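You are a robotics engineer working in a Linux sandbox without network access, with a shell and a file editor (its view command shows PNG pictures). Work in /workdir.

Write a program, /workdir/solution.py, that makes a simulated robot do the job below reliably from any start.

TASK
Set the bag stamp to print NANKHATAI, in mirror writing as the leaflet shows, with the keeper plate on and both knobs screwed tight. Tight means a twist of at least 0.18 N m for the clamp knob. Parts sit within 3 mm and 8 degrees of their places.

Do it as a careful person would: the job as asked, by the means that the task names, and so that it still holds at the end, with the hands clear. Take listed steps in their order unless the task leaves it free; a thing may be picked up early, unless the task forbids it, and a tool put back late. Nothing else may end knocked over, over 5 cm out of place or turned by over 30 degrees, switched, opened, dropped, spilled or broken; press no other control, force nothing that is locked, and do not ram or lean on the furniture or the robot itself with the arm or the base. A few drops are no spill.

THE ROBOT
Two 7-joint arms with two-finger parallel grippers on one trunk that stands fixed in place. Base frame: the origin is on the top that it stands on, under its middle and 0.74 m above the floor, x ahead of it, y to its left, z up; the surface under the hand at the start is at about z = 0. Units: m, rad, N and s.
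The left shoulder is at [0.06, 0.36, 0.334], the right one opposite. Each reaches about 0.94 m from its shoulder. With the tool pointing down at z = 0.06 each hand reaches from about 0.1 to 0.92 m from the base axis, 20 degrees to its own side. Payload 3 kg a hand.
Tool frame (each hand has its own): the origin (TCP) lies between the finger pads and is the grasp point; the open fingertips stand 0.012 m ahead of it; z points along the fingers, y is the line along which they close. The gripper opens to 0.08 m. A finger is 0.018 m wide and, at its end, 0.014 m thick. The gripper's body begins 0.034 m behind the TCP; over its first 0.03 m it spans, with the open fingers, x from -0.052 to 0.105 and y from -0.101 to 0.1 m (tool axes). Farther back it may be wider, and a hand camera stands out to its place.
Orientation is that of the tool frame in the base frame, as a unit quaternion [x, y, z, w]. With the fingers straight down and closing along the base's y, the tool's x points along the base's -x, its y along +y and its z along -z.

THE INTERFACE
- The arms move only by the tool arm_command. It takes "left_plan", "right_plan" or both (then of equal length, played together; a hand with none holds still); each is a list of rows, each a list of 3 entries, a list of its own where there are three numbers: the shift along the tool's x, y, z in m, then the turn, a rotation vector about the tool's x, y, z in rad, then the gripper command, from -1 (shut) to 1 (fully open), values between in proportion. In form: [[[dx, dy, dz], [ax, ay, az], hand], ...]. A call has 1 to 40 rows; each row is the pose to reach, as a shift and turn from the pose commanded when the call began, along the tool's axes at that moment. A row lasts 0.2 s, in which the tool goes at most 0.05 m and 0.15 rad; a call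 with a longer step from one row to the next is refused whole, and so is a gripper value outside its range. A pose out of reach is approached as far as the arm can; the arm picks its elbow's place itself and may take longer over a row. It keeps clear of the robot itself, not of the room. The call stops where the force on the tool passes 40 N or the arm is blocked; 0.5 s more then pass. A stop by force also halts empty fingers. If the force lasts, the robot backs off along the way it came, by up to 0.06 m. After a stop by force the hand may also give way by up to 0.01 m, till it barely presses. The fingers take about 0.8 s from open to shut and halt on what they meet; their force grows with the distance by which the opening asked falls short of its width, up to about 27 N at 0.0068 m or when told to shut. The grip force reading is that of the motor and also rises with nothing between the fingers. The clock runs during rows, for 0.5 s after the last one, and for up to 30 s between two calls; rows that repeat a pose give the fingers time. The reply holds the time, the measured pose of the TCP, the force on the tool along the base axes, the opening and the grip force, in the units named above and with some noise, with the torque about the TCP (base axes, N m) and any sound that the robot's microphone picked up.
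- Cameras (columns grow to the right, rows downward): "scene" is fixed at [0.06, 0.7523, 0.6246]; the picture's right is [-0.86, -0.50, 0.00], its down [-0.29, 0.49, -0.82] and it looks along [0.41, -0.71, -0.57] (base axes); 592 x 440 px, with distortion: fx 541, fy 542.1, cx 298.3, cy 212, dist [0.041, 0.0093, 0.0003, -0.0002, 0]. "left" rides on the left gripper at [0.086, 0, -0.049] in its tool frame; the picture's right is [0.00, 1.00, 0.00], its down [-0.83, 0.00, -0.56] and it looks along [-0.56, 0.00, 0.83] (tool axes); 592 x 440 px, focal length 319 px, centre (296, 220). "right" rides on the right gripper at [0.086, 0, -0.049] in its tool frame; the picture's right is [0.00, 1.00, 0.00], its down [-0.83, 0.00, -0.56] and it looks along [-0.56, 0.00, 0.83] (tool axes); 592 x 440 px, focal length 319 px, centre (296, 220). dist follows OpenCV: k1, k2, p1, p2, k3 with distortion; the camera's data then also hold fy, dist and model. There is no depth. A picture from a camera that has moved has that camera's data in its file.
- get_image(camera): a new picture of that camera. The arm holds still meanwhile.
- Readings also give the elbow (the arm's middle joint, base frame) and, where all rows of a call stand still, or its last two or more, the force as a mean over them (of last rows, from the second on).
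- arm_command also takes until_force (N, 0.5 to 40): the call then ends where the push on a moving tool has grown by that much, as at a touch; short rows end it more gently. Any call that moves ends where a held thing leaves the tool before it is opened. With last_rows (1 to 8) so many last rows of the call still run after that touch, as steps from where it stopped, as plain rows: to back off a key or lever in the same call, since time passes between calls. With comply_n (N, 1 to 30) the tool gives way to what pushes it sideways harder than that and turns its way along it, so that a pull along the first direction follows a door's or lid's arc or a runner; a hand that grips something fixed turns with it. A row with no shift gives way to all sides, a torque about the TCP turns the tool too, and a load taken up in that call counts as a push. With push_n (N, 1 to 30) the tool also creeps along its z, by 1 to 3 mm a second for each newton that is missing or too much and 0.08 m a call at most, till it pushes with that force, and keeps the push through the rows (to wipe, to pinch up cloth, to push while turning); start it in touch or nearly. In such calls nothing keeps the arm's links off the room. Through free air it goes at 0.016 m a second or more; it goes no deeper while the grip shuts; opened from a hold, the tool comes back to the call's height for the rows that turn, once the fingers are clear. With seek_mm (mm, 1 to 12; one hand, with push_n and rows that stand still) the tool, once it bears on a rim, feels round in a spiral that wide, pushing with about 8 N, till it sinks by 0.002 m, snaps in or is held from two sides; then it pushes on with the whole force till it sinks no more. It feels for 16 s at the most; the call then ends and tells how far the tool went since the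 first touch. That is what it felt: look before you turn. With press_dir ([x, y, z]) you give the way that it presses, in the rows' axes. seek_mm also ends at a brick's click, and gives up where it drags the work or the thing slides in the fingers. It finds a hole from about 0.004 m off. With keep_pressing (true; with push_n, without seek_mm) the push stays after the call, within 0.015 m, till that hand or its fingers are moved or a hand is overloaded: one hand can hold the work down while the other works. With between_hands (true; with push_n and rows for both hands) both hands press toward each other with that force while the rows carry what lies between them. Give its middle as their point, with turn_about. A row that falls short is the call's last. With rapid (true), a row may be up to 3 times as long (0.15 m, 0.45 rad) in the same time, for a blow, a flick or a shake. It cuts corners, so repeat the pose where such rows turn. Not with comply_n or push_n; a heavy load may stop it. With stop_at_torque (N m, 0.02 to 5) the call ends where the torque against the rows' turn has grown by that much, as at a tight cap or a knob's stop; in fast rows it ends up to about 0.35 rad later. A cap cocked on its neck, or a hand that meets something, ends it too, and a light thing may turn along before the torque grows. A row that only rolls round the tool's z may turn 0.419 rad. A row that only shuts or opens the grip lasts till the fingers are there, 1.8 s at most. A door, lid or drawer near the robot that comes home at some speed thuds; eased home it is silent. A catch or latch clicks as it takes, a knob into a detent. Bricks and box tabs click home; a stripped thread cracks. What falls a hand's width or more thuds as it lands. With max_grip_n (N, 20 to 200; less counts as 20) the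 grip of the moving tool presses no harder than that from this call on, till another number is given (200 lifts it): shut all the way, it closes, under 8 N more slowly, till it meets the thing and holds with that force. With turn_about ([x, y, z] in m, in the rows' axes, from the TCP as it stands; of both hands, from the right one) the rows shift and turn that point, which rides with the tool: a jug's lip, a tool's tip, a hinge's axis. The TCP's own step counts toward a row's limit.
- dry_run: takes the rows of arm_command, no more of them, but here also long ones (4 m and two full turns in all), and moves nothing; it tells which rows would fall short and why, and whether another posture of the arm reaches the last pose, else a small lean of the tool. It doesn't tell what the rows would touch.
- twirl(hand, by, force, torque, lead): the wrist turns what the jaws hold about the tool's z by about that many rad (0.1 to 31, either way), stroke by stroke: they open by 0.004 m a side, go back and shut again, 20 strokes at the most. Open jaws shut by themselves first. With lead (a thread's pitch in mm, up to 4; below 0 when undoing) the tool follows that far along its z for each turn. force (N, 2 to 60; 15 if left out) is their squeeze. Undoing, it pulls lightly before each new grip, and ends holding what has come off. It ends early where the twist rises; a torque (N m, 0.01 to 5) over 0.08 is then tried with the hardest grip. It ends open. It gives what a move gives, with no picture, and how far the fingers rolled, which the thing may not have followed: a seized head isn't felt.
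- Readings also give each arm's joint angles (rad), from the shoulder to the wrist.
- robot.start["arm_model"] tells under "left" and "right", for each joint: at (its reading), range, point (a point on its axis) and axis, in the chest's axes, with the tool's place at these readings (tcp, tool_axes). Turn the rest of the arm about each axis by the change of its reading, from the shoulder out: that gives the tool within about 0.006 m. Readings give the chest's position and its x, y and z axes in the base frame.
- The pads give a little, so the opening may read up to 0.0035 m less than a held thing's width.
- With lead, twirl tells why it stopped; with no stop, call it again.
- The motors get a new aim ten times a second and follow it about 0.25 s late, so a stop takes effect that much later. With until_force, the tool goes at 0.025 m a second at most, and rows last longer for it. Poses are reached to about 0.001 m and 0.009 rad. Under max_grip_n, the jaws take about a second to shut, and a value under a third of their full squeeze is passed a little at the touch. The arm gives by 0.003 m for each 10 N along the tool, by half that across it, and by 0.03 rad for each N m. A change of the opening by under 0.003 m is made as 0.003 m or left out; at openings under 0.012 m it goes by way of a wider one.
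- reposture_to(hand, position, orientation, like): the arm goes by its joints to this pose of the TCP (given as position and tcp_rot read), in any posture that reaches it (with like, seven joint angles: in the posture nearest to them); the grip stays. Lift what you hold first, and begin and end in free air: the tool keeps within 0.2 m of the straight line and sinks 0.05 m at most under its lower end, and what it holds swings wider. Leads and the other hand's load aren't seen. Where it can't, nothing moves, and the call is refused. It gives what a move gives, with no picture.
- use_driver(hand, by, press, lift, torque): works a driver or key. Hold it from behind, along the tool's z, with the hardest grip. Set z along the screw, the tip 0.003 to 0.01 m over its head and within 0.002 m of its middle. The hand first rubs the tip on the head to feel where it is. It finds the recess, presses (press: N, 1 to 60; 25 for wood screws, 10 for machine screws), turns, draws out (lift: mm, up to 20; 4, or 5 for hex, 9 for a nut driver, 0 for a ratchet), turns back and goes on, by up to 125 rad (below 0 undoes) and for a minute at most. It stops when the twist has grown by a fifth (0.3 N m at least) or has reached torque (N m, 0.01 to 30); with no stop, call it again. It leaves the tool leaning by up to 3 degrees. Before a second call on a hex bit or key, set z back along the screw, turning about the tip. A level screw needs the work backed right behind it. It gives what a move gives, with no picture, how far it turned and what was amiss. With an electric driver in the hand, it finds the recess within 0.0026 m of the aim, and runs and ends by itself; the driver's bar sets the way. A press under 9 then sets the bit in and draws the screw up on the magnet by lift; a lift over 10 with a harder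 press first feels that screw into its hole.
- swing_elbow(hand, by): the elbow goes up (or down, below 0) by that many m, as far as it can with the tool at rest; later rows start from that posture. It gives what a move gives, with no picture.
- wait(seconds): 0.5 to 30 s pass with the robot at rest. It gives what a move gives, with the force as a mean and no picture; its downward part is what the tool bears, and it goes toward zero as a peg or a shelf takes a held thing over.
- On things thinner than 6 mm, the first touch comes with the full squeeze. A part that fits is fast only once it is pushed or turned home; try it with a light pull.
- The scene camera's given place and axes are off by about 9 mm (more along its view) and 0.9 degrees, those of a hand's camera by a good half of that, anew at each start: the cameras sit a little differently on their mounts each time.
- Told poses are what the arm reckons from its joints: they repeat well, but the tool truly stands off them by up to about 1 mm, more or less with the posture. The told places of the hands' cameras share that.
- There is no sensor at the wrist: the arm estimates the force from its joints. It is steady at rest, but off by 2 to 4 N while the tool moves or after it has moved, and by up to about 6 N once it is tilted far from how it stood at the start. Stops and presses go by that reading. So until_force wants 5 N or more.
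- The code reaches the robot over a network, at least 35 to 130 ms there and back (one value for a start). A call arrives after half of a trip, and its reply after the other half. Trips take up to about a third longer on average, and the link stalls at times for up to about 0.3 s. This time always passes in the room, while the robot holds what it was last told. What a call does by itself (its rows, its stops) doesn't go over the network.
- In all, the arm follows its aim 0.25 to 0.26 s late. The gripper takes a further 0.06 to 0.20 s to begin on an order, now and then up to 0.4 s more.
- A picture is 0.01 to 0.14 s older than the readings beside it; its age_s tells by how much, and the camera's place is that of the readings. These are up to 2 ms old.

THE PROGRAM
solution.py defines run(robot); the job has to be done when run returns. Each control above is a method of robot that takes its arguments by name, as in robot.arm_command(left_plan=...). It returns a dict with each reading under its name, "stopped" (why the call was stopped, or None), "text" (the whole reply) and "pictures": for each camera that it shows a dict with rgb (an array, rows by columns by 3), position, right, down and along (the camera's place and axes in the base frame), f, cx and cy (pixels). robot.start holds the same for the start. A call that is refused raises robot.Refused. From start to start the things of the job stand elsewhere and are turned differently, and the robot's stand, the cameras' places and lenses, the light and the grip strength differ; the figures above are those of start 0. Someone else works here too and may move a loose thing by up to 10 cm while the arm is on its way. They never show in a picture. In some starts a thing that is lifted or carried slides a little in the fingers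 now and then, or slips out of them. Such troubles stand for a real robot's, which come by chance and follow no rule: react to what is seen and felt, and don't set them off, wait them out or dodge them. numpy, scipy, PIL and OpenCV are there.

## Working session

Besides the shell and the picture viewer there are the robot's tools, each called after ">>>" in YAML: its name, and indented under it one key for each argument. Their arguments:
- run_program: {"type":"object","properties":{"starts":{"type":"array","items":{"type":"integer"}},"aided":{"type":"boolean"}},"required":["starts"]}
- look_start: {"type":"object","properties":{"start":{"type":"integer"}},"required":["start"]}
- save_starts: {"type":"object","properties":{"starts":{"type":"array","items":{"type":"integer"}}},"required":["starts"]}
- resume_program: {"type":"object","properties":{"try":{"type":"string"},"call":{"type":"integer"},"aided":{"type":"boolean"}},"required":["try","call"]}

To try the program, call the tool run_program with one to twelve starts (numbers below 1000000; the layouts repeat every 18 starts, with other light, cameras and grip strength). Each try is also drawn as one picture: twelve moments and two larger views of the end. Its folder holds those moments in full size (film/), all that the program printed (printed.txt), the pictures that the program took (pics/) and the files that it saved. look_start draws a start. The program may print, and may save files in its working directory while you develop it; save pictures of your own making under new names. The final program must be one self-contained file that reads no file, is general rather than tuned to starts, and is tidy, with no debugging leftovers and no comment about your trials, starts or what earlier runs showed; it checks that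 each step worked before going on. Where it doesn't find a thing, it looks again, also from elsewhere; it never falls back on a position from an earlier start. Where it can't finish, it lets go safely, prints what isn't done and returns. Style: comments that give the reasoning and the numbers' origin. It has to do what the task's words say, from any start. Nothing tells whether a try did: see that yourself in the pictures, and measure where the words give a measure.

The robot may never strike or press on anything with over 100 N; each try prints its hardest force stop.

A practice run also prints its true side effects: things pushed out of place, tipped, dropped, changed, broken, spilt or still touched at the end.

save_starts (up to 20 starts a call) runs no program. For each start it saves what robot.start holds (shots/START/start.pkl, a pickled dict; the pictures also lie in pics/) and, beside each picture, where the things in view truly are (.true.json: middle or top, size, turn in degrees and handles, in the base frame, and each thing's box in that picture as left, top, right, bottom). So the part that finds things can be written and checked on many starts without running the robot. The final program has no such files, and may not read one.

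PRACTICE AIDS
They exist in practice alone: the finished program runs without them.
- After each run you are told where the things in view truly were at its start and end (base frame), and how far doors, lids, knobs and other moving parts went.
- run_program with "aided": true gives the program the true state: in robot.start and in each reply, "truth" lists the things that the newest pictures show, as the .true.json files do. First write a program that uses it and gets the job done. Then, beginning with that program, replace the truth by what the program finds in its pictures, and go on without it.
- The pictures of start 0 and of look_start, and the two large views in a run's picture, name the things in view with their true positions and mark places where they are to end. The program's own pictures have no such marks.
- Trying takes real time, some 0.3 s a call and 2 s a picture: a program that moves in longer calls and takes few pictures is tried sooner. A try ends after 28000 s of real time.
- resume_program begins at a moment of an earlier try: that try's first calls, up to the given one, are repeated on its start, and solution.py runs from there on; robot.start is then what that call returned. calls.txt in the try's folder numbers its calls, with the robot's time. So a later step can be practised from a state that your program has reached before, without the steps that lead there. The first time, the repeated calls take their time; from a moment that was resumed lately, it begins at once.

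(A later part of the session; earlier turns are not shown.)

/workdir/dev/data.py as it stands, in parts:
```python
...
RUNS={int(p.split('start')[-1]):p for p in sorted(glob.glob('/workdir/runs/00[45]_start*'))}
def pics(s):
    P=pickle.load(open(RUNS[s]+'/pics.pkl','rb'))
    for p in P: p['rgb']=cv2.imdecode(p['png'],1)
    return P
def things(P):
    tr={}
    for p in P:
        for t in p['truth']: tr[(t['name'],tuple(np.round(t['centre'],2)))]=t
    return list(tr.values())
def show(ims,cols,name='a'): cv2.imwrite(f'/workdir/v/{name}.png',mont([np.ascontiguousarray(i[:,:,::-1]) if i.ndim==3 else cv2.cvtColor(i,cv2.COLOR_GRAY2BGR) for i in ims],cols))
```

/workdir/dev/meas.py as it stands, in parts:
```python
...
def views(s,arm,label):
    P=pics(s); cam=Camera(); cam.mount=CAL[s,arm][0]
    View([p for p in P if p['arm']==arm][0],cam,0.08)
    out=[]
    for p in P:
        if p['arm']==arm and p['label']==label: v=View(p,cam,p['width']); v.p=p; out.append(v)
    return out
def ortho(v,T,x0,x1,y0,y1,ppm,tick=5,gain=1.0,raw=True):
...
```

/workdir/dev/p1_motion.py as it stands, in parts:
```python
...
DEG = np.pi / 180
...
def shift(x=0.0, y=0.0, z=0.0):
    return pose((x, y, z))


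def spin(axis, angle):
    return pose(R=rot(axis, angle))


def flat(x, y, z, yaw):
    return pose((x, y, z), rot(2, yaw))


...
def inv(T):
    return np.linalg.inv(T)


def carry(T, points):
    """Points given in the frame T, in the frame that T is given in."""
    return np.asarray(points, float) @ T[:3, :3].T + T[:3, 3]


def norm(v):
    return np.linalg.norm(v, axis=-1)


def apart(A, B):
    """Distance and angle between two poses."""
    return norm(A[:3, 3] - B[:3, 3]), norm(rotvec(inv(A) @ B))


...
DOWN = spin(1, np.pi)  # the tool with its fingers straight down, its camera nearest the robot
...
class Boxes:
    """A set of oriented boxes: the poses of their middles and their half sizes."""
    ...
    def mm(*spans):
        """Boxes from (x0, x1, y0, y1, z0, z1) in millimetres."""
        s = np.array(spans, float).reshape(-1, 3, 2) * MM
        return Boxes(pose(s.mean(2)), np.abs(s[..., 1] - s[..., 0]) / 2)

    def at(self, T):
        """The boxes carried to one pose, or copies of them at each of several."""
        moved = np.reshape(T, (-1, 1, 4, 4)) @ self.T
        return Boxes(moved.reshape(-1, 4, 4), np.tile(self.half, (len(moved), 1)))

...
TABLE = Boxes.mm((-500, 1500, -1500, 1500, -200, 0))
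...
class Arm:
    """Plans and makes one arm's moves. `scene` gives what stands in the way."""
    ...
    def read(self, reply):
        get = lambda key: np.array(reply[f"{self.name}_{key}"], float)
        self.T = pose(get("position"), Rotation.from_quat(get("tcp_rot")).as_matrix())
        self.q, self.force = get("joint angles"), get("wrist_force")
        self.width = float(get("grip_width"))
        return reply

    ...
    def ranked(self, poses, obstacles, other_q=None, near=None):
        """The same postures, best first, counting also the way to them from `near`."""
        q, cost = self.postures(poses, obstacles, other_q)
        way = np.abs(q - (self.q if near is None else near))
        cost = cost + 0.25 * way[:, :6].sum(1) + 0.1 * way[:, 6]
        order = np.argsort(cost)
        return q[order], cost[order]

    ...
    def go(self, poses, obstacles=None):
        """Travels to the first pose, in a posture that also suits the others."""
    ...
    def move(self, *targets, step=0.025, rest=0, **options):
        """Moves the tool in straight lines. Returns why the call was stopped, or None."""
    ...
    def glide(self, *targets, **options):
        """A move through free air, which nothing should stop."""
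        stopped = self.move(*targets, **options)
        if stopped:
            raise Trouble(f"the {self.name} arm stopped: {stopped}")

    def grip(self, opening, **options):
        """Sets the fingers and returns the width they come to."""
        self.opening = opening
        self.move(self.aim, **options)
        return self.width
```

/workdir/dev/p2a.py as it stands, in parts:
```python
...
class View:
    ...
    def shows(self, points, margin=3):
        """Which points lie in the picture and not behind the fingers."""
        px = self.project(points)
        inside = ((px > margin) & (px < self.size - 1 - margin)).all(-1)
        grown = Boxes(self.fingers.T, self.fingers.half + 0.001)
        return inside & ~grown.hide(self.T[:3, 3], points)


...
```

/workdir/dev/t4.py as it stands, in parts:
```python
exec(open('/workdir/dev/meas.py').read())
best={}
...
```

```bash
cd /workdir && cat dev/p2a.py && cat dev/e3.py && cat dev/data.py dev/meas.py dev/t2.py
```

```text
# ----------------------------------------------------------------------------------------------
# Pictures
# ----------------------------------------------------------------------------------------------

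# Where the hand camera is said to sit; its axes are the picture's right, down and along.
MOUNT = shift(0.086, 0, -0.0485) @ spin(1, -34.2 * DEG) @ spin(2, np.pi / 2)


def ramp(x, zero, one):
    return np.clip((x - zero) / (one - zero), 0, 1).astype(np.float32)


def sample(image, px):
    """The image at these (column, row) places, interpolated."""
    px = np.asarray(px, np.float32)
    grid = px.reshape(len(px), -1, 2)
    out = cv2.remap(image, grid, None, cv2.INTER_LINEAR, borderMode=cv2.BORDER_REPLICATE)
    return out.reshape(px.shape[:-1] + image.shape[2:])


class Camera:
    """What is learnt about one hand camera: where it really sits and how it shows the table's wood."""

    def __init__(self):
        self.mount = MOUNT
        self.wood = None


class View:
    """A picture of a hand camera, with maps of how much each pixel looks like each material.

    The maps come from the ratios green/red and blue/green, counted from those of the wood, since
    ratios hardly change with shade. In logs, grey things lie at (0.21, 0.33), the green board at
    (0.55, 0.09), brass at (-0.03, -0.75) and the blocks at (0.10, 0.08). Warm light shifts all of
    them along the line from grey to wood, so the blocks are told by their step off that line.
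    """

    def __init__(self, picture, camera, opening):
        self.camera, self.f = camera, picture["f"]
        self.centre = np.array([picture["cx"], picture["cy"]]) - 0.5
        axes = np.column_stack([picture[k] for k in ("right", "down", "along")])
        self.tool = pose(picture["position"], Rotation.from_matrix(axes).as_matrix()) @ inv(MOUNT)
        self.fingers = fingers(opening).at(self.tool)
        self.rgb = cv2.GaussianBlur(picture["rgb"].astype(np.float32), (0, 0), 0.6) + 2
        self.size = np.array(self.rgb.shape[1::-1])
        r, g, b = np.log(cv2.GaussianBlur(self.rgb, (0, 0), 0.6)).transpose(2, 0, 1)
        u, v = g - r, b - g
        if camera.wood is None:
            wood = (u < -0.1) & (u > -0.6) & (v < -0.2) & (v > -0.7)
            camera.wood = [np.median(x[wood]) for x in (u, v, g)]
        u, v, light = u - camera.wood[0], v - camera.wood[1], g - camera.wood[2]
        grey = ramp(v, 0.1, 0.26) * ramp(u, 0.0, 0.1) * ramp(u, 0.48, 0.38)
        self.u, self.v, self.light = u, v, light
        self.maps = {
            "grey": grey,
            "green": ramp(u - 0.62 * v, 0.15, 0.35) * ramp(u, 0.2, 0.4),
            "brass": ramp(v, -0.25, -0.55) * ramp(u, -0.35, -0.2),
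            "red": ramp(u, -0.15, -0.6),
        }

    @property
    def T(self):
        return self.tool @ self.camera.mount

    def project(self, points):
        T = self.T
        p = (points - T[:3, 3]) @ T[:3, :3]
        return p[..., :2] / np.maximum(p[..., 2:], 1e-3) * self.f + self.centre

    def on_plane(self, px, z):
        """Where the rays through these pixels meet the level z."""
        px = np.asarray(px, float)
        rays = np.concatenate([(px - self.centre) / self.f, np.ones_like(px[..., :1])], -1)
        rays = rays @ self.T[:3, :3].T
        return self.T[:3, 3] + rays * (z - self.T[2, 3]) / np.minimum(rays[..., 2:], -1e-3)

    def shows(self, points, margin=3):
        """Which points lie in the picture and not behind the fingers."""
        px = self.project(points)
        inside = ((px > margin) & (px < self.size - 1 - margin)).all(-1)
        grown = Boxes(self.fingers.T, self.fingers.half + 0.001)
        return inside & ~grown.hide(self.T[:3, 3], points)


# ----------------------------------------------------------------------------------------------
# Fitting a shape's edges to pictures
# ----------------------------------------------------------------------------------------------

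@dataclass
class Edges:
    """Points along a shape's edges. Each has the edge's direction, the normal of the face that it
    bounds, and the map that is high on that face and low beside it ("" for any contrast)."""
    points: np.ndarray
    along: np.ndarray
    normal: np.ndarray
    cue: np.ndarray

    @staticmethod
    def of(lines, normal, cue="", spacing=3.0, trim=1.0):
        """From pairs of end points in mm, run counterclockwise round the face."""
        points, along = [], []
        for a, b in np.array(lines, float):
            length = norm(b - a)
            at = np.linspace(trim, length - trim, max(2, int(length / spacing)))
            points.append(a + np.outer(at, b - a) / length)
            along.append(np.tile((b - a) / length, (len(at), 1)))
        points = np.vstack(points) * MM
        return Edges(points, np.vstack(along), np.tile(np.array(normal, float), (len(points), 1)),
                     np.full(len(points), cue, object))

    def __add__(self, other):
        return Edges(*(np.concatenate(pair) for pair in zip(vars(self).values(), vars(other).values())))


def rectangle(x, y, z, rounded=0.0, middle=0.0):
    """The sides of a level rectangle with these half sizes, counterclockwise, less round corners."""
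    a, b = x - rounded, y - rounded
    sides = [((-a, -y), (a, -y)), ((x, -b), (x, b)), ((a, y), (-a, y)), ((-x, b), (-x, -b))]
    return [[(px + middle, py, z) for px, py in side] for side in sides]


UP = (0, 0, 1)


def find_edges(view, edges, T, reach, hidden):
    """Looks up to `reach` pixels to both sides of each visible edge point for the edge.

    Returns the points' indices, the places found, the directions looked in, and how many points
    should have been visible. Far off, the material's map guides; close by, colour steps are sharper.
    """
    points, eye = carry(T, edges.points), view.T[:3, 3]
    sight = (eye - points) / norm(eye - points)[:, None]
    facing = np.sum(sight * (edges.normal @ T[:3, :3].T), 1) > 0.15
    index = np.flatnonzero(facing & view.shows(points) & ~hidden.hide(eye, points + 0.0012 * sight))
    if not len(index):
        return index, np.zeros((0, 2)), np.zeros((0, 2)), 0
    px = view.project(points[index])
    tangent = view.project(points[index] + 1e-4 * edges.along[index] @ T[:3, :3].T) - px
    tangent /= np.maximum(norm(tangent), 1e-9)[:, None]
    outward = np.c_[-tangent[:, 1], tangent[:, 0]]
    offsets = np.arange(-reach - 1.5, reach + 1.6, 0.5)
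    places = (px[:, None, None] + offsets[:, None, None] * outward[:, None, None]
              + np.array([-1.5, 0, 1.5])[:, None] * tangent[:, None, None])
    colour = sample(view.rgb, places).mean(2)
    step = norm(colour[:, 4:] - colour[:, :-4]) / (norm(colour.mean(1))[:, None] + 30)
    for cue in set(edges.cue[index]) - {""}:
        these = edges.cue[index] == cue
        level = sample(view.maps[cue], places[these]).mean(2)
        fall = np.maximum(level[:, :-4] - level[:, 4:], 0)
        step[these] = fall * 0.3 if reach > 3 else step[these] * (0.15 + fall)
    offsets = offsets[2:-2]
    peak = (step[:, 1:-1] >= step[:, :-2]) & (step[:, 1:-1] > step[:, 2:])
    liked = step[:, 1:-1] * peak * np.exp(-0.5 * (offsets[1:-1] / (reach + 0.5)) ** 2)
    k, rows = liked.argmax(1) + 1, np.arange(len(index))
    left, top, right = step[rows, k - 1], step[rows, k], step[rows, k + 1]
    found = offsets[k] + 0.25 * (right - left) / np.maximum(2 * top - left - right, 1e-9)
    good = liked.max(1) > 0.025
    return index[good], (px + found[:, None] * outward)[good], outward[good], len(index)


def fit_edges(sights, place, spread, reaches, others=NOTHING):
    """Robust least squares over a few numbers, all starting at 0, that place shapes in pictures.

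    sights: pairs of a view and a shape; place(numbers): the shape's pose for each of them;
    spread: how far off each number may be; others: further boxes that hide edges. Returns the
    numbers, the share of the visible edge points that found their edge, and how many did.
    """
    spread = np.asarray(spread, float)
    x = np.zeros(len(spread))
    for reach in reaches:
        found = [find_edges(view, shape.edges, T, reach, shape.solid.at(T) + others)
                 for (view, shape), T in zip(sights, place(x))]

        def misses(x):
            return np.concatenate([
                np.sum((view.project(carry(T, shape.edges.points[index])) - px) * outward, 1)
                for (view, shape), T, (index, px, outward, _) in zip(sights, place(x), found)])

        miss = misses(x)
        J = np.column_stack([(misses(x + d) - miss) / 1e-3 for d in np.diag(spread * 1e-3)])
        change = np.zeros(len(x))
        for scale in np.maximum(reach * np.array([1, 0.5, 0.3, 0.2, 0.2]), 0.4):
            # Neighbouring points err alike, so each counts as good to 1.5 px against the spread.
            weight = 1 / (1 + ((miss + J @ change) / scale) ** 2) ** 2 / 1.5 ** 2
            change = -np.linalg.solve(J.T * weight @ J + np.eye(len(x)), J.T * weight @ miss + x / spread)
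        x = x + change * spread
    hits = int(np.sum(np.abs(misses(x)) < 1.0))
    return x, hits / max(sum(f[3] for f in found), 1), hits


@dataclass
class Shape:
    edges: Edges
    solid: Boxes
import pickle, time
MOUNT = pose((0.086, 0, -0.049), np.array([[0, 1, 0], [-0.8272, 0, -0.5619], [-0.5619, 0, 0.8272]]).T)
def look_pose(target, distance, yaw, tilt):
    R = spin(2, yaw) @ DOWN @ spin(1, 34.19 * DEG - tilt)
    return shift(*(np.array(target) - carry(R @ MOUNT, [0, 0, distance]))) @ R
class Sc:
    def __init__(s, st):
        s.t={}
        s.b=TABLE
        for t in st['truth']:
            if t['name']=='stamp leaflet':
                T=flat(t['centre'][0],t['centre'][1],0,(t['yaw']+90)*DEG)@shift(-0.0965)@spin(1,27*DEG)
                s.b=s.b+Boxes.mm((0,20,-210,210,0,297)).at(T)
        s.b=s.b+Boxes.mm((150,520,-600,600,0,42),(760,900,-1000,1000,0,1000))
    def obstacles(s): return s.b
def run(robot):
    log=open('log.txt','w')
    def P(*a): print(*a,file=log,flush=True)
    st=robot.start; sc=Sc(st)
    L=Arm(robot,'left',sc); R=Arm(robot,'right',sc); L.other=R; R.other=L
    pics=[]
    def pic(a,label):
        o=robot.get_image(camera=a.name); p=dict(o['pictures'][a.name]); rgb=p.pop('rgb')
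        p.update(label=label,arm=a.name,width=a.width,q=a.q,T=a.T,aim=a.aim,truth=o['truth'],png=cv2.imencode('.png',rgb)[1])
        pics.append(p)
    def view(a,label,target,dist,yaws,tilt):
        t0=time.process_time()
        best=[]
        for y in yaws:
            T=look_pose(target,dist,y,tilt)
            if a.hand_gap(T,0.08,sc.b)[0]<0.004: continue
            q,c=a.ranked([T],sc.b)
            if len(q): best.append((c[0],y))
        if not best: P('no view',label); return
        T=look_pose(target,dist,min(best)[1],tilt)
        try:
            a.go([T]); e0=(a.T-T)[:3,3]*1e3
            pic(a,label)
            P(a.name,label,'cost %.2f yaw %.2f'%min(best),'err',e0.round(2),'q',a.q.round(2),'cpu %.2f'%(time.process_time()-t0))
        except Trouble as e: P('trouble',label,e)
    def park(a):
        s=1 if a is L else -1
        a.go([shift(0.36,0.56*s,0.42)@spin(2,0.5*s)@DOWN]); P('park',a.q.round(2))
    for a in (L,R): a.glide(shift(z=0.38-a.T[2,3])@a.aim,step=0.045)
    park(L)
    for y in (-0.42,-0.22,-0.02): view(R,'survey',(0.36,y,0),0.335,[0],10*DEG)
    tr={}
    for t in st['truth']+[t for p in pics for t in p['truth']]: tr[(t['name'],tuple(t['centre']))]=t
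    get=lambda n:[t for t in tr.values() if n in t['name']]
    h=get('holder')[0]; hy=h['yaw']*DEG
    def calib(a):
        for k,(dy,tilt,d) in enumerate([(0,5,0.2),(90,30,0.19),(180,15,0.2),(270,10,0.17),(45,34,0.22),(225,20,0.2)]):
            view(a,'calib',h['centre'],d,[hy+dy*DEG],tilt*DEG)
    calib(R)
    allyaw=np.arange(-180,180,30)*DEG
    pl=get('keeper plate')[0]
    view(R,'plate',pl['centre'],0.2,[pl['yaw']*DEG+k*np.pi/2 for k in (1,3)],5*DEG)
    view(R,'plate',pl['centre'],0.15,[pl['yaw']*DEG+k*np.pi for k in (0,1)],34*DEG)
    for k in get('knob'): view(R,'knob',k['centre'],0.14,allyaw,20*DEG)
    park(R)
    for y in (0.18,0.42): view(L,'survey',(0.36,y,0),0.335,[0],10*DEG)
    for t in [t for p in pics for t in p['truth']]: tr[(t['name'],tuple(t['centre']))]=t
    b=get('letter board')[0]['centre']
    for dx,dy in ((0.07,0.08),(-0.06,0.08),(-0.06,-0.08),(0.07,-0.08)): view(L,'board',(b[0]+dx,b[1]+dy,0.01),0.22,allyaw,5*DEG)
    for k in get('block'): view(L,'block',k['centre'],0.15,allyaw,(5 if k['tilt']<10 else 25)*DEG)
    calib(L)
    park(L)
    pickle.dump(pics,open('pics.pkl','wb'))
    print('done',len(pics))
import pickle, glob, cv2, numpy as np, sys
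sys.path.insert(0,'/workdir/dev')
from mont import mont
RUNS={int(p.split('start')[-1]):p for p in sorted(glob.glob('/workdir/runs/00[45]_start*'))}
def pics(s):
    P=pickle.load(open(RUNS[s]+'/pics.pkl','rb'))
    for p in P: p['rgb']=cv2.imdecode(p['png'],1)
    return P
def things(P):
    tr={}
    for p in P:
        for t in p['truth']: tr[(t['name'],tuple(np.round(t['centre'],2)))]=t
    return list(tr.values())
def show(ims,cols,name='a'): cv2.imwrite(f'/workdir/v/{name}.png',mont([np.ascontiguousarray(i[:,:,::-1]) if i.ndim==3 else cv2.cvtColor(i,cv2.COLOR_GRAY2BGR) for i in ims],cols))
import sys; sys.path.insert(0,'/workdir/dev')
from data import *
exec(open('/workdir/dev/p1_motion.py').read()); exec(open('/workdir/dev/p2a.py').read())
CAL=pickle.load(open('/workdir/dev/cal0.pkl','rb'))
def views(s,arm,label):
    P=pics(s); cam=Camera(); cam.mount=CAL[s,arm][0]
    View([p for p in P if p['arm']==arm][0],cam,0.08)
    out=[]
    for p in P:
        if p['arm']==arm and p['label']==label: v=View(p,cam,p['width']); v.p=p; out.append(v)
    return out
def ortho(v,T,x0,x1,y0,y1,ppm,tick=5,gain=1.0,raw=True):
    xs=np.arange(x0,x1,1/ppm); ys=np.arange(y1,y0,-1/ppm)
    X,Y=np.meshgrid(xs,ys); px=v.project(carry(T,np.stack([X,Y,0*X],-1)*MM)).astype(np.float32)
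    im=cv2.remap(v.p['rgb'],px,None,cv2.INTER_CUBIC); im=np.clip(im*gain,0,255).astype(np.uint8)
    for x in range(int(np.ceil(x0)),int(x1)):
        c=int(round((x-x0)*ppm)); L=12 if x%tick==0 else 5
        im[:L,c]=(0,255,255)
        if x%(tick*2)==0: cv2.putText(im,str(x),(c-8,24),0,0.4,(0,255,255),1)
    for y in range(int(np.ceil(y0))+1,int(y1)):
        r=int(round((y1-y)*ppm)); im[r,:12 if y%tick==0 else 5]=(0,255,255)
        if y%(tick*2)==0: cv2.putText(im,str(y),(14,r+4),0,0.4,(0,255,255),1)
    return im
import sys; sys.path.insert(0,'/workdir/dev')
from data import *
exec(open('/workdir/dev/p1_motion.py').read()); exec(open('/workdir/dev/p2a.py').read())
H=Shape(Edges.of(rectangle(133,26,0),UP,'grey'),NOTHING)
out={}
for s in RUNS:
    P=pics(s); h=[t for t in things(P) if 'holder' in t['name']][0]
    for arm in('left','right'):
        cam=Camera(); V=[View(p,cam,p['width']) for p in P if p['arm']==arm and p['label']=='survey']
        V=[View(p,cam,p['width']) for p in P if p['arm']==arm and p['label']=='calib']
        T=flat(*h['centre'][:2],0.018,h['yaw']*DEG)
        for reach in (20,14,8,5,3,2,2):
            def place(x):
                M=cam.mount@twist(x[:6]); Tx=T@flat(*x[6:10])
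                return [v.T@inv(v.tool@M)@Tx for v in V]
            x,sh,n=fit_edges([(v,H) for v in V],place,[.008]*3+[.015]*3+[.005,.005,.003,.03],[reach])
            cam.mount=cam.mount@twist(x[:6]); T=T@flat(*x[6:10])
        D=inv(MOUNT)@cam.mount
        res=[]
        for v in V:
            x,sh1,n1=fit_edges([(v,H)],lambda x:[T@flat(*x)],[.003,.003,.003,.02],[2,2]); res.append(x*[1e3,1e3,1e3,57.3])
        print(s,arm[0],(D[:3,3]*1e3).round(1),(rotvec(D)/DEG).round(2),'hold',((T[:3,3]-h['centre'])*1e3+[0,0,17]).round(1),'sh %.2f'%sh,'per-view sd',np.std(res,0).round(2))
        out[s,arm]=(cam.mount,T)
pickle.dump(out,open('/workdir/dev/cal0.pkl','wb'))
```

View /workdir/start0/pics/000_scene.png

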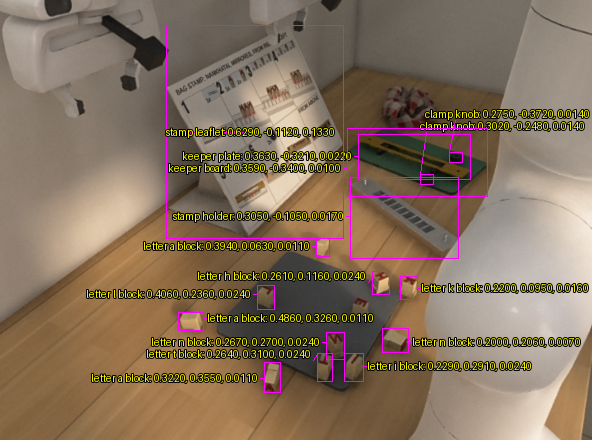

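```bash
cd /workdir && cat > dev/t5.py <<'E'
import sys; sys.path.insert(0,'/workdir/dev')
from data import *
P=pics(0)
for t in things(P): print(t)
show([p['rgb'] for p in P if p['label']=='block'][:9],3)
E
python3 dev/t5.py; cat dev/mont.py; cat runs/005_start2/log.txt | head -50
```

```text
{'name': 'stamp holder', 'centre': [0.305, -0.105, 0.017], 'size': [0.266, 0.052, 0.033], 'yaw': 152.0, 'tilt': 0, 'foot_top_z': [0.0, 0.033]}
{'name': 'letter n block', 'centre': [0.2, 0.206, 0.007], 'size': [0.014, 0.024, 0.031], 'yaw': 52.0, 'tilt': 90, 'foot_top_z': [0.0, 0.014]}
{'name': 'letter a block', 'centre': [0.486, 0.326, 0.011], 'size': [0.014, 0.024, 0.031], 'yaw': -71.0, 'tilt': 98, 'foot_top_z': [-0.003, 0.025]}
{'name': 'letter n block', 'centre': [0.267, 0.27, 0.024], 'size': [0.014, 0.024, 0.031], 'yaw': -124.0, 'tilt': 0, 'foot_top_z': [0.008, 0.039]}
{'name': 'letter k block', 'centre': [0.22, 0.095, 0.016], 'size': [0.014, 0.024, 0.031], 'yaw': -93.0, 'tilt': 0, 'foot_top_z': [0.0, 0.031]}
{'name': 'letter h block', 'centre': [0.261, 0.116, 0.024], 'size': [0.014, 0.024, 0.031], 'yaw': -32.0, 'tilt': 0, 'foot_top_z': [0.008, 0.039]}
{'name': 'letter a block', 'centre': [0.322, 0.355, 0.011], 'size': [0.014, 0.024, 0.031], 'yaw': -164.0, 'tilt': 98, 'foot_top_z': [-0.003, 0.025]}
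{'name': 'letter t block', 'centre': [0.264, 0.31, 0.024], 'size': [0.014, 0.024, 0.031], 'yaw': 10.0, 'tilt': 0, 'foot_top_z': [0.008, 0.039]}
{'name': 'letter a block', 'centre': [0.394, 0.063, 0.011], 'size': [0.014, 0.024, 0.031], 'yaw': -174.0, 'tilt': 98, 'foot_top_z': [-0.003, 0.025]}
{'name': 'letter i block', 'centre': [0.229, 0.291, 0.024], 'size': [0.014, 0.024, 0.031], 'yaw': 174.0, 'tilt': 0, 'foot_top_z': [0.008, 0.039]}
{'name': 'keeper plate', 'centre': [0.363, -0.321, 0.022], 'size': [0.266, 0.042, 0.004], 'yaw': -11.0, 'tilt': 0, 'foot_top_z': [0.02, 0.024]}
{'name': 'clamp knob', 'centre': [0.302, -0.248, 0.014], 'size': [0.026, 0.026, 0.012], 'yaw': -153.0, 'tilt': 0, 'foot_top_z': [0.008, 0.02]}
{'name': 'clamp knob', 'centre': [0.275, -0.372, 0.014], 'size': [0.026, 0.026, 0.012], 'yaw': -4.0, 'tilt': 0, 'foot_top_z': [0.008, 0.02]}
{'name': 'keeper board', 'centre': [0.359, -0.34, 0.01], 'size': [0.17, 0.28, 0.02], 'yaw': -101.0, 'tilt': 0, 'foot_top_z': [0.0, 0.02]}
{'name': 'red towel', 'centre': [0.47, -0.584, 0.021], 'corners': [[0.38, -0.544, 0.014], [0.452, -0.666, 0.023], [0.545, -0.649, 0.004], [0.473, -0.465, 0.016]], 'top_z': 0.062, 'own_corners': [[0.528, -0.678, 0.004], [0.454, -0.611, 0.001], [0.38, -0.579, 0.005], [0.515, -0.52, 0.007]], 'lies_open': 0.2}
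{'name': 'stamp leaflet', 'centre': [0.629, -0.112, 0.133], 'size': [0.42, 0.193, 0.265], 'yaw': -89.0, 'tilt': 0, 'foot_top_z': [0.0, 0.265]}
{'name': 'letter e block', 'centre': [0.266, 0.187, 0.024], 'size': [0.014, 0.024, 0.031], 'yaw': -91.0, 'tilt': 0, 'foot_top_z': [0.008, 0.039]}
{'name': 'letter board', 'centre': [0.336, 0.212, 0.004], 'size': [0.22, 0.22, 0.008], 'yaw': -91.0, 'tilt': 0, 'foot_top_z': [0.0, 0.008]}
{'name': 'letter l block', 'centre': [0.406, 0.236, 0.024], 'size': [0.014, 0.024, 0.031], 'yaw': -91.0, 'tilt': 0, 'foot_top_z': [0.008, 0.039]}
import sys,pickle,cv2,numpy as np
def load(p):
    if p.endswith('.pkl'):
        d=pickle.load(open(p,'rb')); d=d['pictures'] if 'pictures' in d else {'a':d}
        return list(d.values())[0]['rgb'][:,:,::-1].copy()
    return cv2.imread(p)
def mont(ims,cols):
    h=max(i.shape[0] for i in ims); w=max(i.shape[1] for i in ims)
    ims=[cv2.copyMakeBorder(i,0,h-i.shape[0],0,w-i.shape[1],0) for i in ims]
    while len(ims)%cols: ims.append(np.zeros_like(ims[0]))
    return np.vstack([np.hstack(ims[i:i+cols]) for i in range(0,len(ims),cols)])
if __name__=='__main__':
    out,cols,sc,rot=sys.argv[1],int(sys.argv[2]),float(sys.argv[3]),int(sys.argv[4])
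    ims=[load(p) for p in sys.argv[5:]]
    if rot: ims=[i[::-1,::-1] for i in ims]
    ims=[cv2.resize(i,None,fx=sc,fy=sc,interpolation=cv2.INTER_CUBIC if sc>1 else cv2.INTER_AREA) for i in ims]
    cv2.imwrite(out,mont(ims,cols))
park [-0.54 -0.63 -0.04  2.44 -0.02  1.33 -0.07]
right survey cost 0.70 yaw 0.00 err [-0.01 -0.1  -0.17] q [-0.24 -0.38  0.08  2.64 -0.04  1.29 -0.15] cpu 0.03
right survey cost 0.33 yaw 0.00 err [-0.11  0.1  -0.27] q [ 0.29 -0.31  0.06  2.58  0.17  1.26  0.27] cpu 0.04
right survey cost 1.35 yaw 0.00 err [-0.01  0.    0.33] q [-0.65  0.    1.39  2.26  0.3   1.22  0.59] cpu 0.03
right calib cost 0.79 yaw -0.33 err [-0.32  0.39  0.38] q [-0.22  0.33  0.99  2.42  0.25  0.78  0.91] cpu 0.03
right calib cost 0.73 yaw 1.24 err [-0.13 -0.4   0.  ] q [-0.04  0.13  0.99  2.6  -0.25  0.56 -0.07] cpu 0.03
right calib cost 0.76 yaw 2.81 err [ 0.23 -0.25 -0.04] q [ 0.18  0.09  0.88  2.59 -0.79  0.58 -1.07] cpu 0.03
right calib cost 1.44 yaw 4.38 err [ 0.5  -0.11  0.02] q [-0.2   0.35  0.86  2.57 -2.12  0.01 -1.68] cpu 0.05
right calib cost 1.55 yaw 0.45 err [ 0.21 -0.2  -0.11] q [ 0.15 -0.1   0.92  2.7   0.17  0.51  0.46] cpu 0.03
right calib cost 1.13 yaw 3.60 err [-0.63  0.1   0.25] q [ 0.17  0.04  0.76  2.71 -0.65  0.23 -2.05] cpu 0.04
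right plate cost 0.76 yaw 1.57 err [0.2  0.14 0.18] q [ 0.19  0.07  0.6   2.55 -0.48  0.98 -0.42] cpu 0.04
right plate cost 2.45 yaw 3.14 err [-0.64  0.2  -0.17] q [ 0.05 -0.01  0.54  2.88  0.02  0.27 -2.56] cpu 0.04
right knob cost 0.66 yaw 0.00 err [ 0.01  0.1  -0.07] q [0.07 0.22 0.22 2.54 0.04 0.62 0.26] cpu 0.10
right knob cost 0.24 yaw 0.00 err [ 0.51 -0.4   0.43] q [0.25 0.28 0.33 2.47 0.08 0.61 0.51] cpu 0.09
park [-0.54 -0.63 -0.04  2.44 -0.02  1.33 -0.07]
left survey cost 0.55 yaw 0.00 err [-0.01 -0.1   0.03] q [ 0.42 -0.26  0.03  2.54  0.19  1.25  0.35] cpu 0.03
left survey cost 0.36 yaw 0.00 err [-0.01  0.   -0.07] q [-0.11 -0.37 -0.05  2.64 -0.08  1.29 -0.12] cpu 0.03
left board cost 0.31 yaw 0.00 err [ 0.38 -0.2  -0.04] q [-0.13  0.14 -0.08  2.39 -0.1   1.11 -0.15] cpu 0.08
left board cost 1.04 yaw 0.52 err [-0.23  0.29  0.26] q [-0.4  -0.16 -0.07  2.78  0.02  1.03  0.04] cpu 0.06
left board cost 1.40 yaw 0.00 err [-0.32 -0.6  -0.24] q [ 0.24 -0.21 -0.06  2.83  0.09  1.02  0.12] cpu 0.05
left board cost 0.28 yaw 0.00 err [ 0.18  0.2  -0.64] q [ 0.21  0.13 -0.08  2.42  0.08  1.11  0.07] cpu 0.07
left block cost 0.16 yaw 0.00 err [-0.71 -0.2  -0.21] q [ 0.22  0.17 -0.06  2.57  0.12  0.91  0.07] cpu 0.08
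left block cost 0.21 yaw 0.00 err [-0.31  0.7  -0.31] q [ 0.14  0.1  -0.15  2.66  0.01  0.88 -0.03] cpu 0.07
left block cost 0.24 yaw 0.00 err [-0.21  0.5   0.09] q [-0.04  0.21 -0.18  2.5  -0.09  0.93 -0.16] cpu 0.08
left block cost 1.66 yaw 0.52 err [-0.01 -0.36 -0.21] q [ 0.39  0.02 -0.77  2.8   0.1   0.83  0.05] cpu 0.06
left block cost 0.32 yaw 0.00 err [ 0.09 -0.6  -0.11] q [ 0.34  0.13 -0.25  2.62  0.09  0.9   0.  ] cpu 0.07
left block cost 0.22 yaw 0.00 err [ 0.29 -0.1  -0.21] q [ 0.34  0.26 -0.07  2.46  0.18  0.94  0.12] cpu 0.08
left block cost 0.29 yaw 0.52 err [-0.11  0.44 -0.01] q [-0.25  0.31 -0.09  2.33  0.14  1.    0.08] cpu 0.09
left block cost 4.33 yaw 1.57 err [-0.2  -0.38  0.16] q [-0.65  0.13 -0.36  2.85 -2.7  -0.32 -3.  ] cpu 0.14
left block cost 1.58 yaw -1.57 err [-0.2  -0.49 -0.51] q [ 0.18  0.11  0.09  2.68 -0.86  0.69 -0.54] cpu 0.16
left block cost 0.33 yaw -1.05 err [-0.16 -0.09  0.69] q [ 0.07  0.14  0.    2.62 -0.61  0.78 -0.45] cpu 0.09
left block cost 2.01 yaw 0.00 err [-0.21  0.1   0.19] q [-0.41 -0.03  0.46  2.85  0.05  0.82  0.  ] cpu 0.07
left calib cost 0.73 yaw -0.33 err [-0.12  0.19 -0.42] q [0.34 0.33 0.51 2.22 0.1  1.08 0.47] cpu 0.03
left calib cost 1.95 yaw 1.24 err [0.57 0.2  0.2 ] q [-0.77 -0.32  1.86  2.6   0.76  0.53  1.67] cpu 0.03
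left calib cost 1.75 yaw 2.81 err [ 0.03 -0.25 -0.44] q [-0.4  -0.7   1.74  2.7   1.28  0.4  -3.25] cpu 0.05
left calib cost 1.39 yaw 4.38 err [-0.1   0.29 -0.18] q [-0.76 -0.78  1.93  2.35  0.56  0.92 -1.18] cpu 0.03
left calib cost 1.21 yaw 0.45 err [-0.09 -0.    0.09] q [-0.42 -0.29  1.56  2.62  0.55  0.59  1.12] cpu 0.03
left calib cost 0.97 yaw 3.60 err [ 0.17 -0.1   0.25] q [-0.61 -0.27  1.71  2.66  0.04  0.44 -1.62] cpu 0.04
park [-0.65 -0.63  0.05  2.44  0.03  1.34 -0.12]
```

View /workdir/v/a.png

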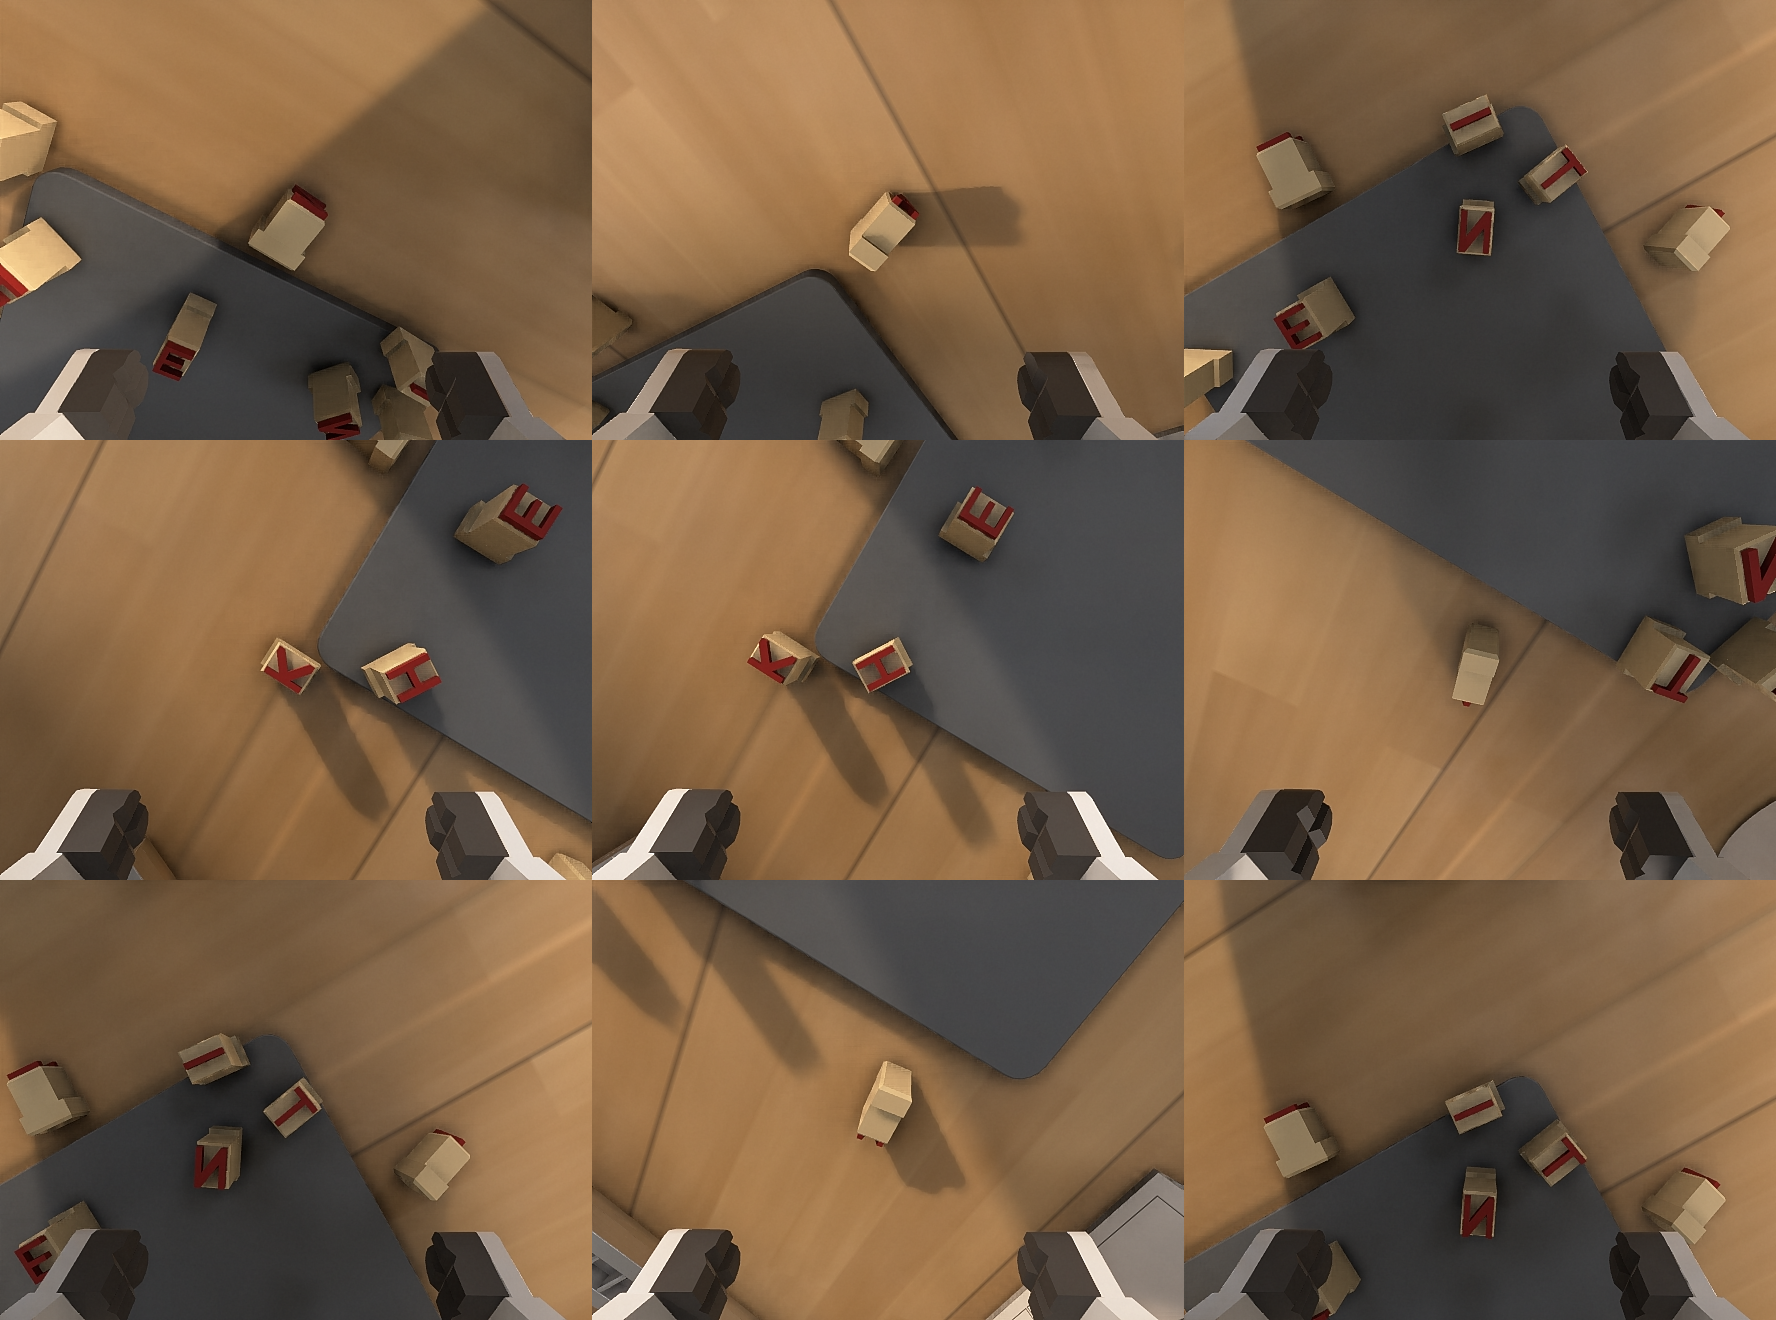

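```bash
cd /workdir && cat > dev/t6.py <<'E'
exec(open('/workdir/dev/meas.py').read())
ims=[]
for s in RUNS:
    P=pics(s); V=views(s,'left','block')+views(s,'left','board')
    for t in things(P):
        if 'block' in t['name'] and t['tilt']==90:
            c=np.array(t['centre'])
            # most overhead view
            sc=[( (v.T[2,3]-c[2])/norm(v.T[:3,3]-c) - 0.5*norm(v.T[:3,3]-c) if v.shows(c[None],30)[0] else -9) for v in V]
            v=V[int(np.argmax(sc))]
            T=flat(c[0],c[1],t['foot_top_z'][1],t['yaw']*DEG)
            im=ortho(v,T,-22,22,-22,22,10,gain=1.2); cv2.putText(im,f"{s} {t['name'][7]} {max(sc):.2f} {t['yaw']}",(40,430),0,0.6,(0,255,0),2)
            ims.append((max(sc),im))
ims.sort(key=lambda x:-x[0]); print(len(ims))
show([i[1] for i in ims[:8]],4)
E
python3 dev/t6.py
```

```text
18
```

View /workdir/v/a.png

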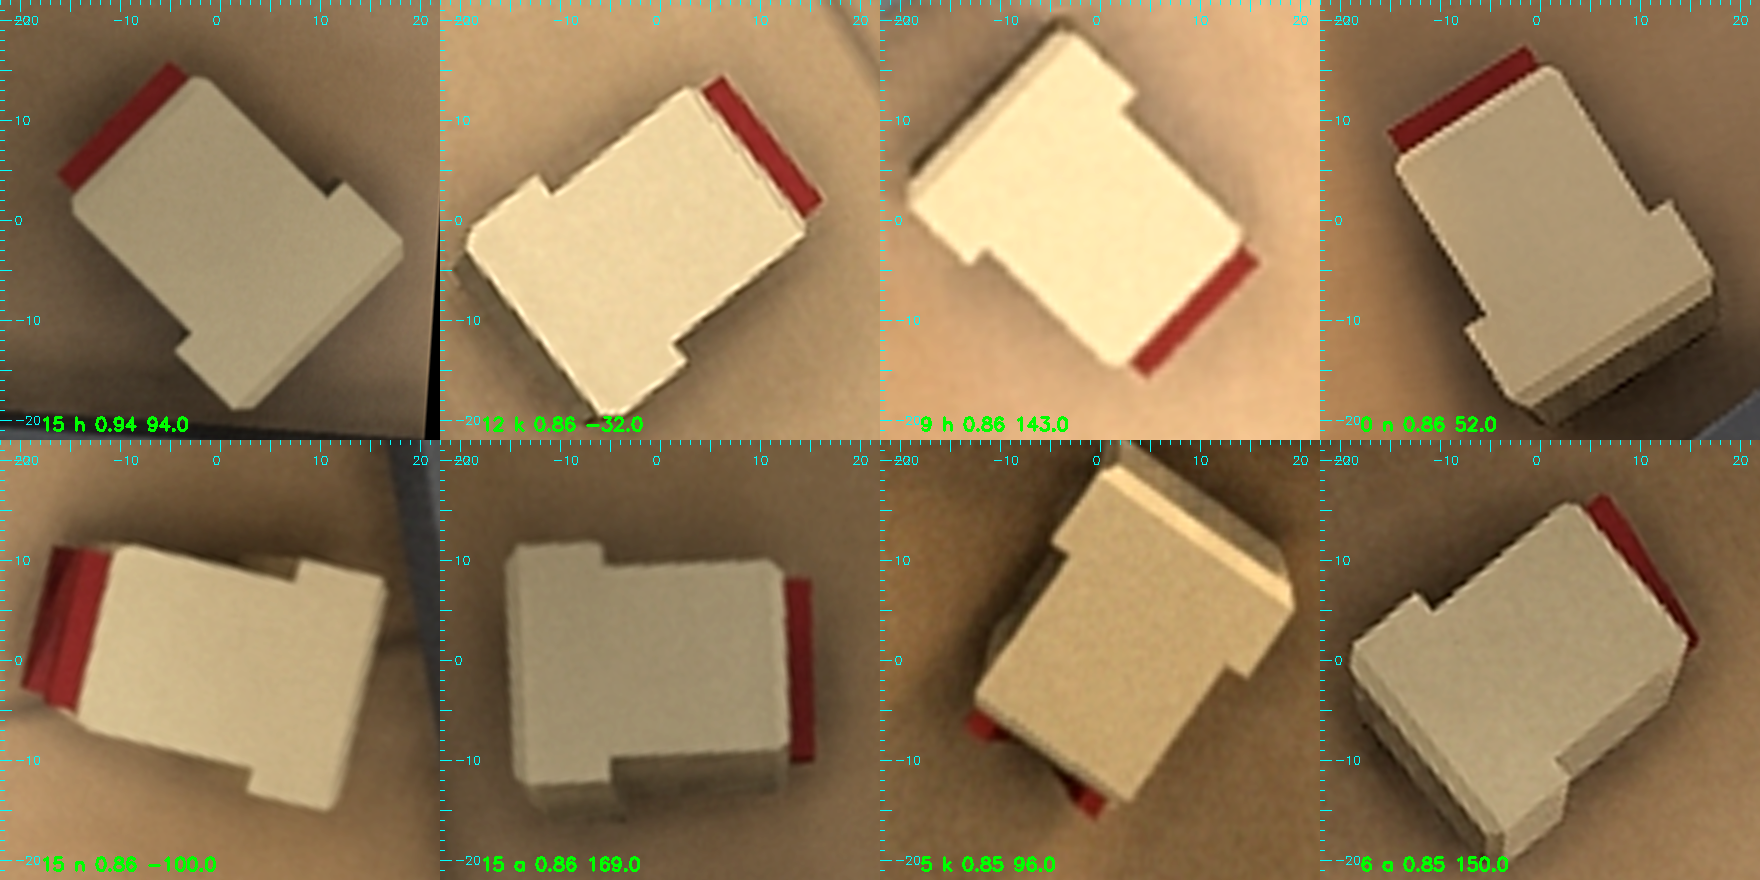

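```bash
cd /workdir
cat > dev/e4.py <<'E'
import pickle, time
class Sc:
    def __init__(s, st):
        s.b=TABLE
        for t in st['truth']:
            if t['name']=='stamp leaflet':
                T=flat(t['centre'][0],t['centre'][1],0,(t['yaw']+90)*DEG)@shift(-0.0965)@spin(1,27*DEG)
                s.b=s.b+Boxes.mm((0,20,-210,210,0,297)).at(T)
        s.b=s.b+Boxes.mm((150,520,-600,600,0,42),(760,900,-1000,1000,0,1000))
    def obstacles(s): return s.b
def run(robot):
    log=open('log.txt','w')
    def P(*a): print(*a,file=log,flush=True)
    st=robot.start; sc=Sc(st)
    L=Arm(robot,'left',sc); R=Arm(robot,'right',sc); L.other=R; R.other=L
    pics=[]; tr={}
    def note(o):
        for t in o.get('truth',[]): tr[(t['name'],tuple(t['centre']))]=t
    note(st)
    def pic(a,label,who=''):
        o=robot.get_image(camera=a.name); p=dict(o['pictures'][a.name]); rgb=p.pop('rgb')
        p.update(label=label,arm=a.name,width=a.width,q=a.q,T=a.T,aim=a.aim,truth=o['truth'],png=cv2.imencode('.png',rgb)[1])
        pics.append(p); pickle.dump(pics,open('pics.pkl','wb'))
        P('pic',label,[(t['name'],t['centre'],t['yaw'],t['tilt']) for t in o['truth'] if any(w in t['name'] for w in who.split(',') if w)])
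    def S(a,m,r=None): P(m,r,'p',(a.T[:3,3]*1e3).round(1),'F',a.force.round(1),'w %.1f'%(a.width*1e3))
    def park(a):
        s=1 if a is L else -1
        a.go([shift(0.36,0.56*s,0.42)@spin(2,0.5*s)@DOWN])
    def best(a,Ts):
        c=[(a.ranked([shift(z=0.06)@T,T],sc.b)[1].min(initial=99),i) for i,T in enumerate(Ts)]
        P('costs',c); return Ts[min(c)[1]]
    for a in (L,R): a.glide(shift(z=0.38-a.T[2,3])@a.aim,step=0.045)
    park(R)
    get=lambda n:[t for t in tr.values() if n in t['name']]
    fr=lambda t,z:flat(t['centre'][0],t['centre'][1],z,t['yaw']*DEG)
    H=fr(get('holder')[0],0)
    for name,k in (('k block',3),('h block',4)):
        b=get(name)[0]; B=fr(b,b['foot_top_z'][0])
        Gs=[shift(z=0.0245)@spin(2,y)@DOWN for y in (0,np.pi)]
        G=inv(B)@best(L,[B@g for g in Gs])
        L.grip(0.03); L.go([shift(z=0.05)@B@G,B@G]); pic(L,'above',name)
        S(L,'down',L.move(B@G,step=0.015,rest=2)); pic(L,'around',name)
        L.grip(0.0,max_grip_n=20); S(L,'grip'); pic(L,'gripped',name)
        S(L,'up',L.move(shift(z=0.06)@B@G)); pic(L,'held',name)
        T=H@shift(0.072-0.018*k,0,0.008)@G
        L.go([shift(z=0.06)@T,T]); S(L,'over',L.move(shift(z=0.014)@T,step=0.02,rest=3)); pic(L,'over',name+',holder')
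        S(L,'in',L.move(shift(z=-0.003)@T,step=0.002,until_force=6)); P('target',T[:3,3]*1e3); pic(L,'in',name+',holder')
        P(robot.wait(seconds=0.5)['text'])
        o=robot.arm_command(left_plan=[[[0,0,0],[0,0,0],-1]]*2); L.read(o); S(L,'still')
        L.grip(0.028); S(L,'open'); S(L,'up',L.move(shift(z=0.06)@L.aim)); pic(L,'after',name+',holder')
    park(L)
    pl=get('keeper plate')[0]; B=fr(pl,0.02)
    G=inv(B)@best(R,[B@shift(z=0.0105)@spin(2,y)@DOWN for y in (0,np.pi)])
    R.grip(0.056); R.go([shift(z=0.05)@B@G,B@G]); pic(R,'above','plate')
    S(R,'down',R.move(B@G,step=0.015,rest=2)); R.grip(0.0); S(R,'grip'); pic(R,'gripped','plate')
    S(R,'up',R.move(shift(z=0.06)@B@G)); pic(R,'held','plate')
    Ts=[H@shift(z=0.018)@spin(2,y)@G for y in (0,np.pi)]; T=min(Ts,key=lambda T:apart(T,R.aim)[1])
    S(R,'over',R.move(shift(z=0.062)@T,shift(z=0.025)@T,rest=3)); pic(R,'over','plate,holder')
    S(R,'in',R.move(shift(z=-0.002)@T,step=0.002,until_force=6)); P('target',T[:3,3]*1e3); pic(R,'in','plate,holder')
    R.grip(0.056); S(R,'up',R.move(shift(z=0.06)@R.aim)); pic(R,'after','plate,holder')
    for kn,sx in zip(get('knob'),(1,-1)):
        B=shift(*kn['centre'][:2],kn['foot_top_z'][0])
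        T=best(R,[B@shift(z=0.0145)@spin(2,(pl['yaw']+y)*DEG)@DOWN for y in (90,270)]); G=inv(B)@T
        R.grip(0.038); R.go([shift(z=0.05)@T,T]); pic(R,'above','knob')
        S(R,'down',R.move(T,step=0.015,rest=2)); R.grip(0.0); S(R,'grip'); pic(R,'gripped','knob')
        S(R,'up',R.move(shift(z=0.06)@T)); pic(R,'held','knob')
        T=shift(*carry(H,[sx*0.115,0,0.022]))@G
        R.go([shift(z=0.05)@T,T]);S(R,'over',R.move(shift(z=0.016)@T,rest=3)); pic(R,'over','knob,holder')
        S(R,'in',R.move(T,step=0.002,until_force=6)); P('target',T[:3,3]*1e3); pic(R,'in','knob,holder')
        for i in range(3):
            o=robot.twirl(hand='right',by=20,torque=0.25,lead=1.0); R.read(o); R.aim=R.T; R.opening=R.width; P(o['text']); P(o['stopped']); pic(R,'twirl','knob,holder')
        S(R,'up',R.move(shift(z=0.06)@R.aim)); pic(R,'after','knob,holder')
    park(R)
E
cat dev/p1_motion.py dev/e4.py > solution.py
```

```text
(no output)
```

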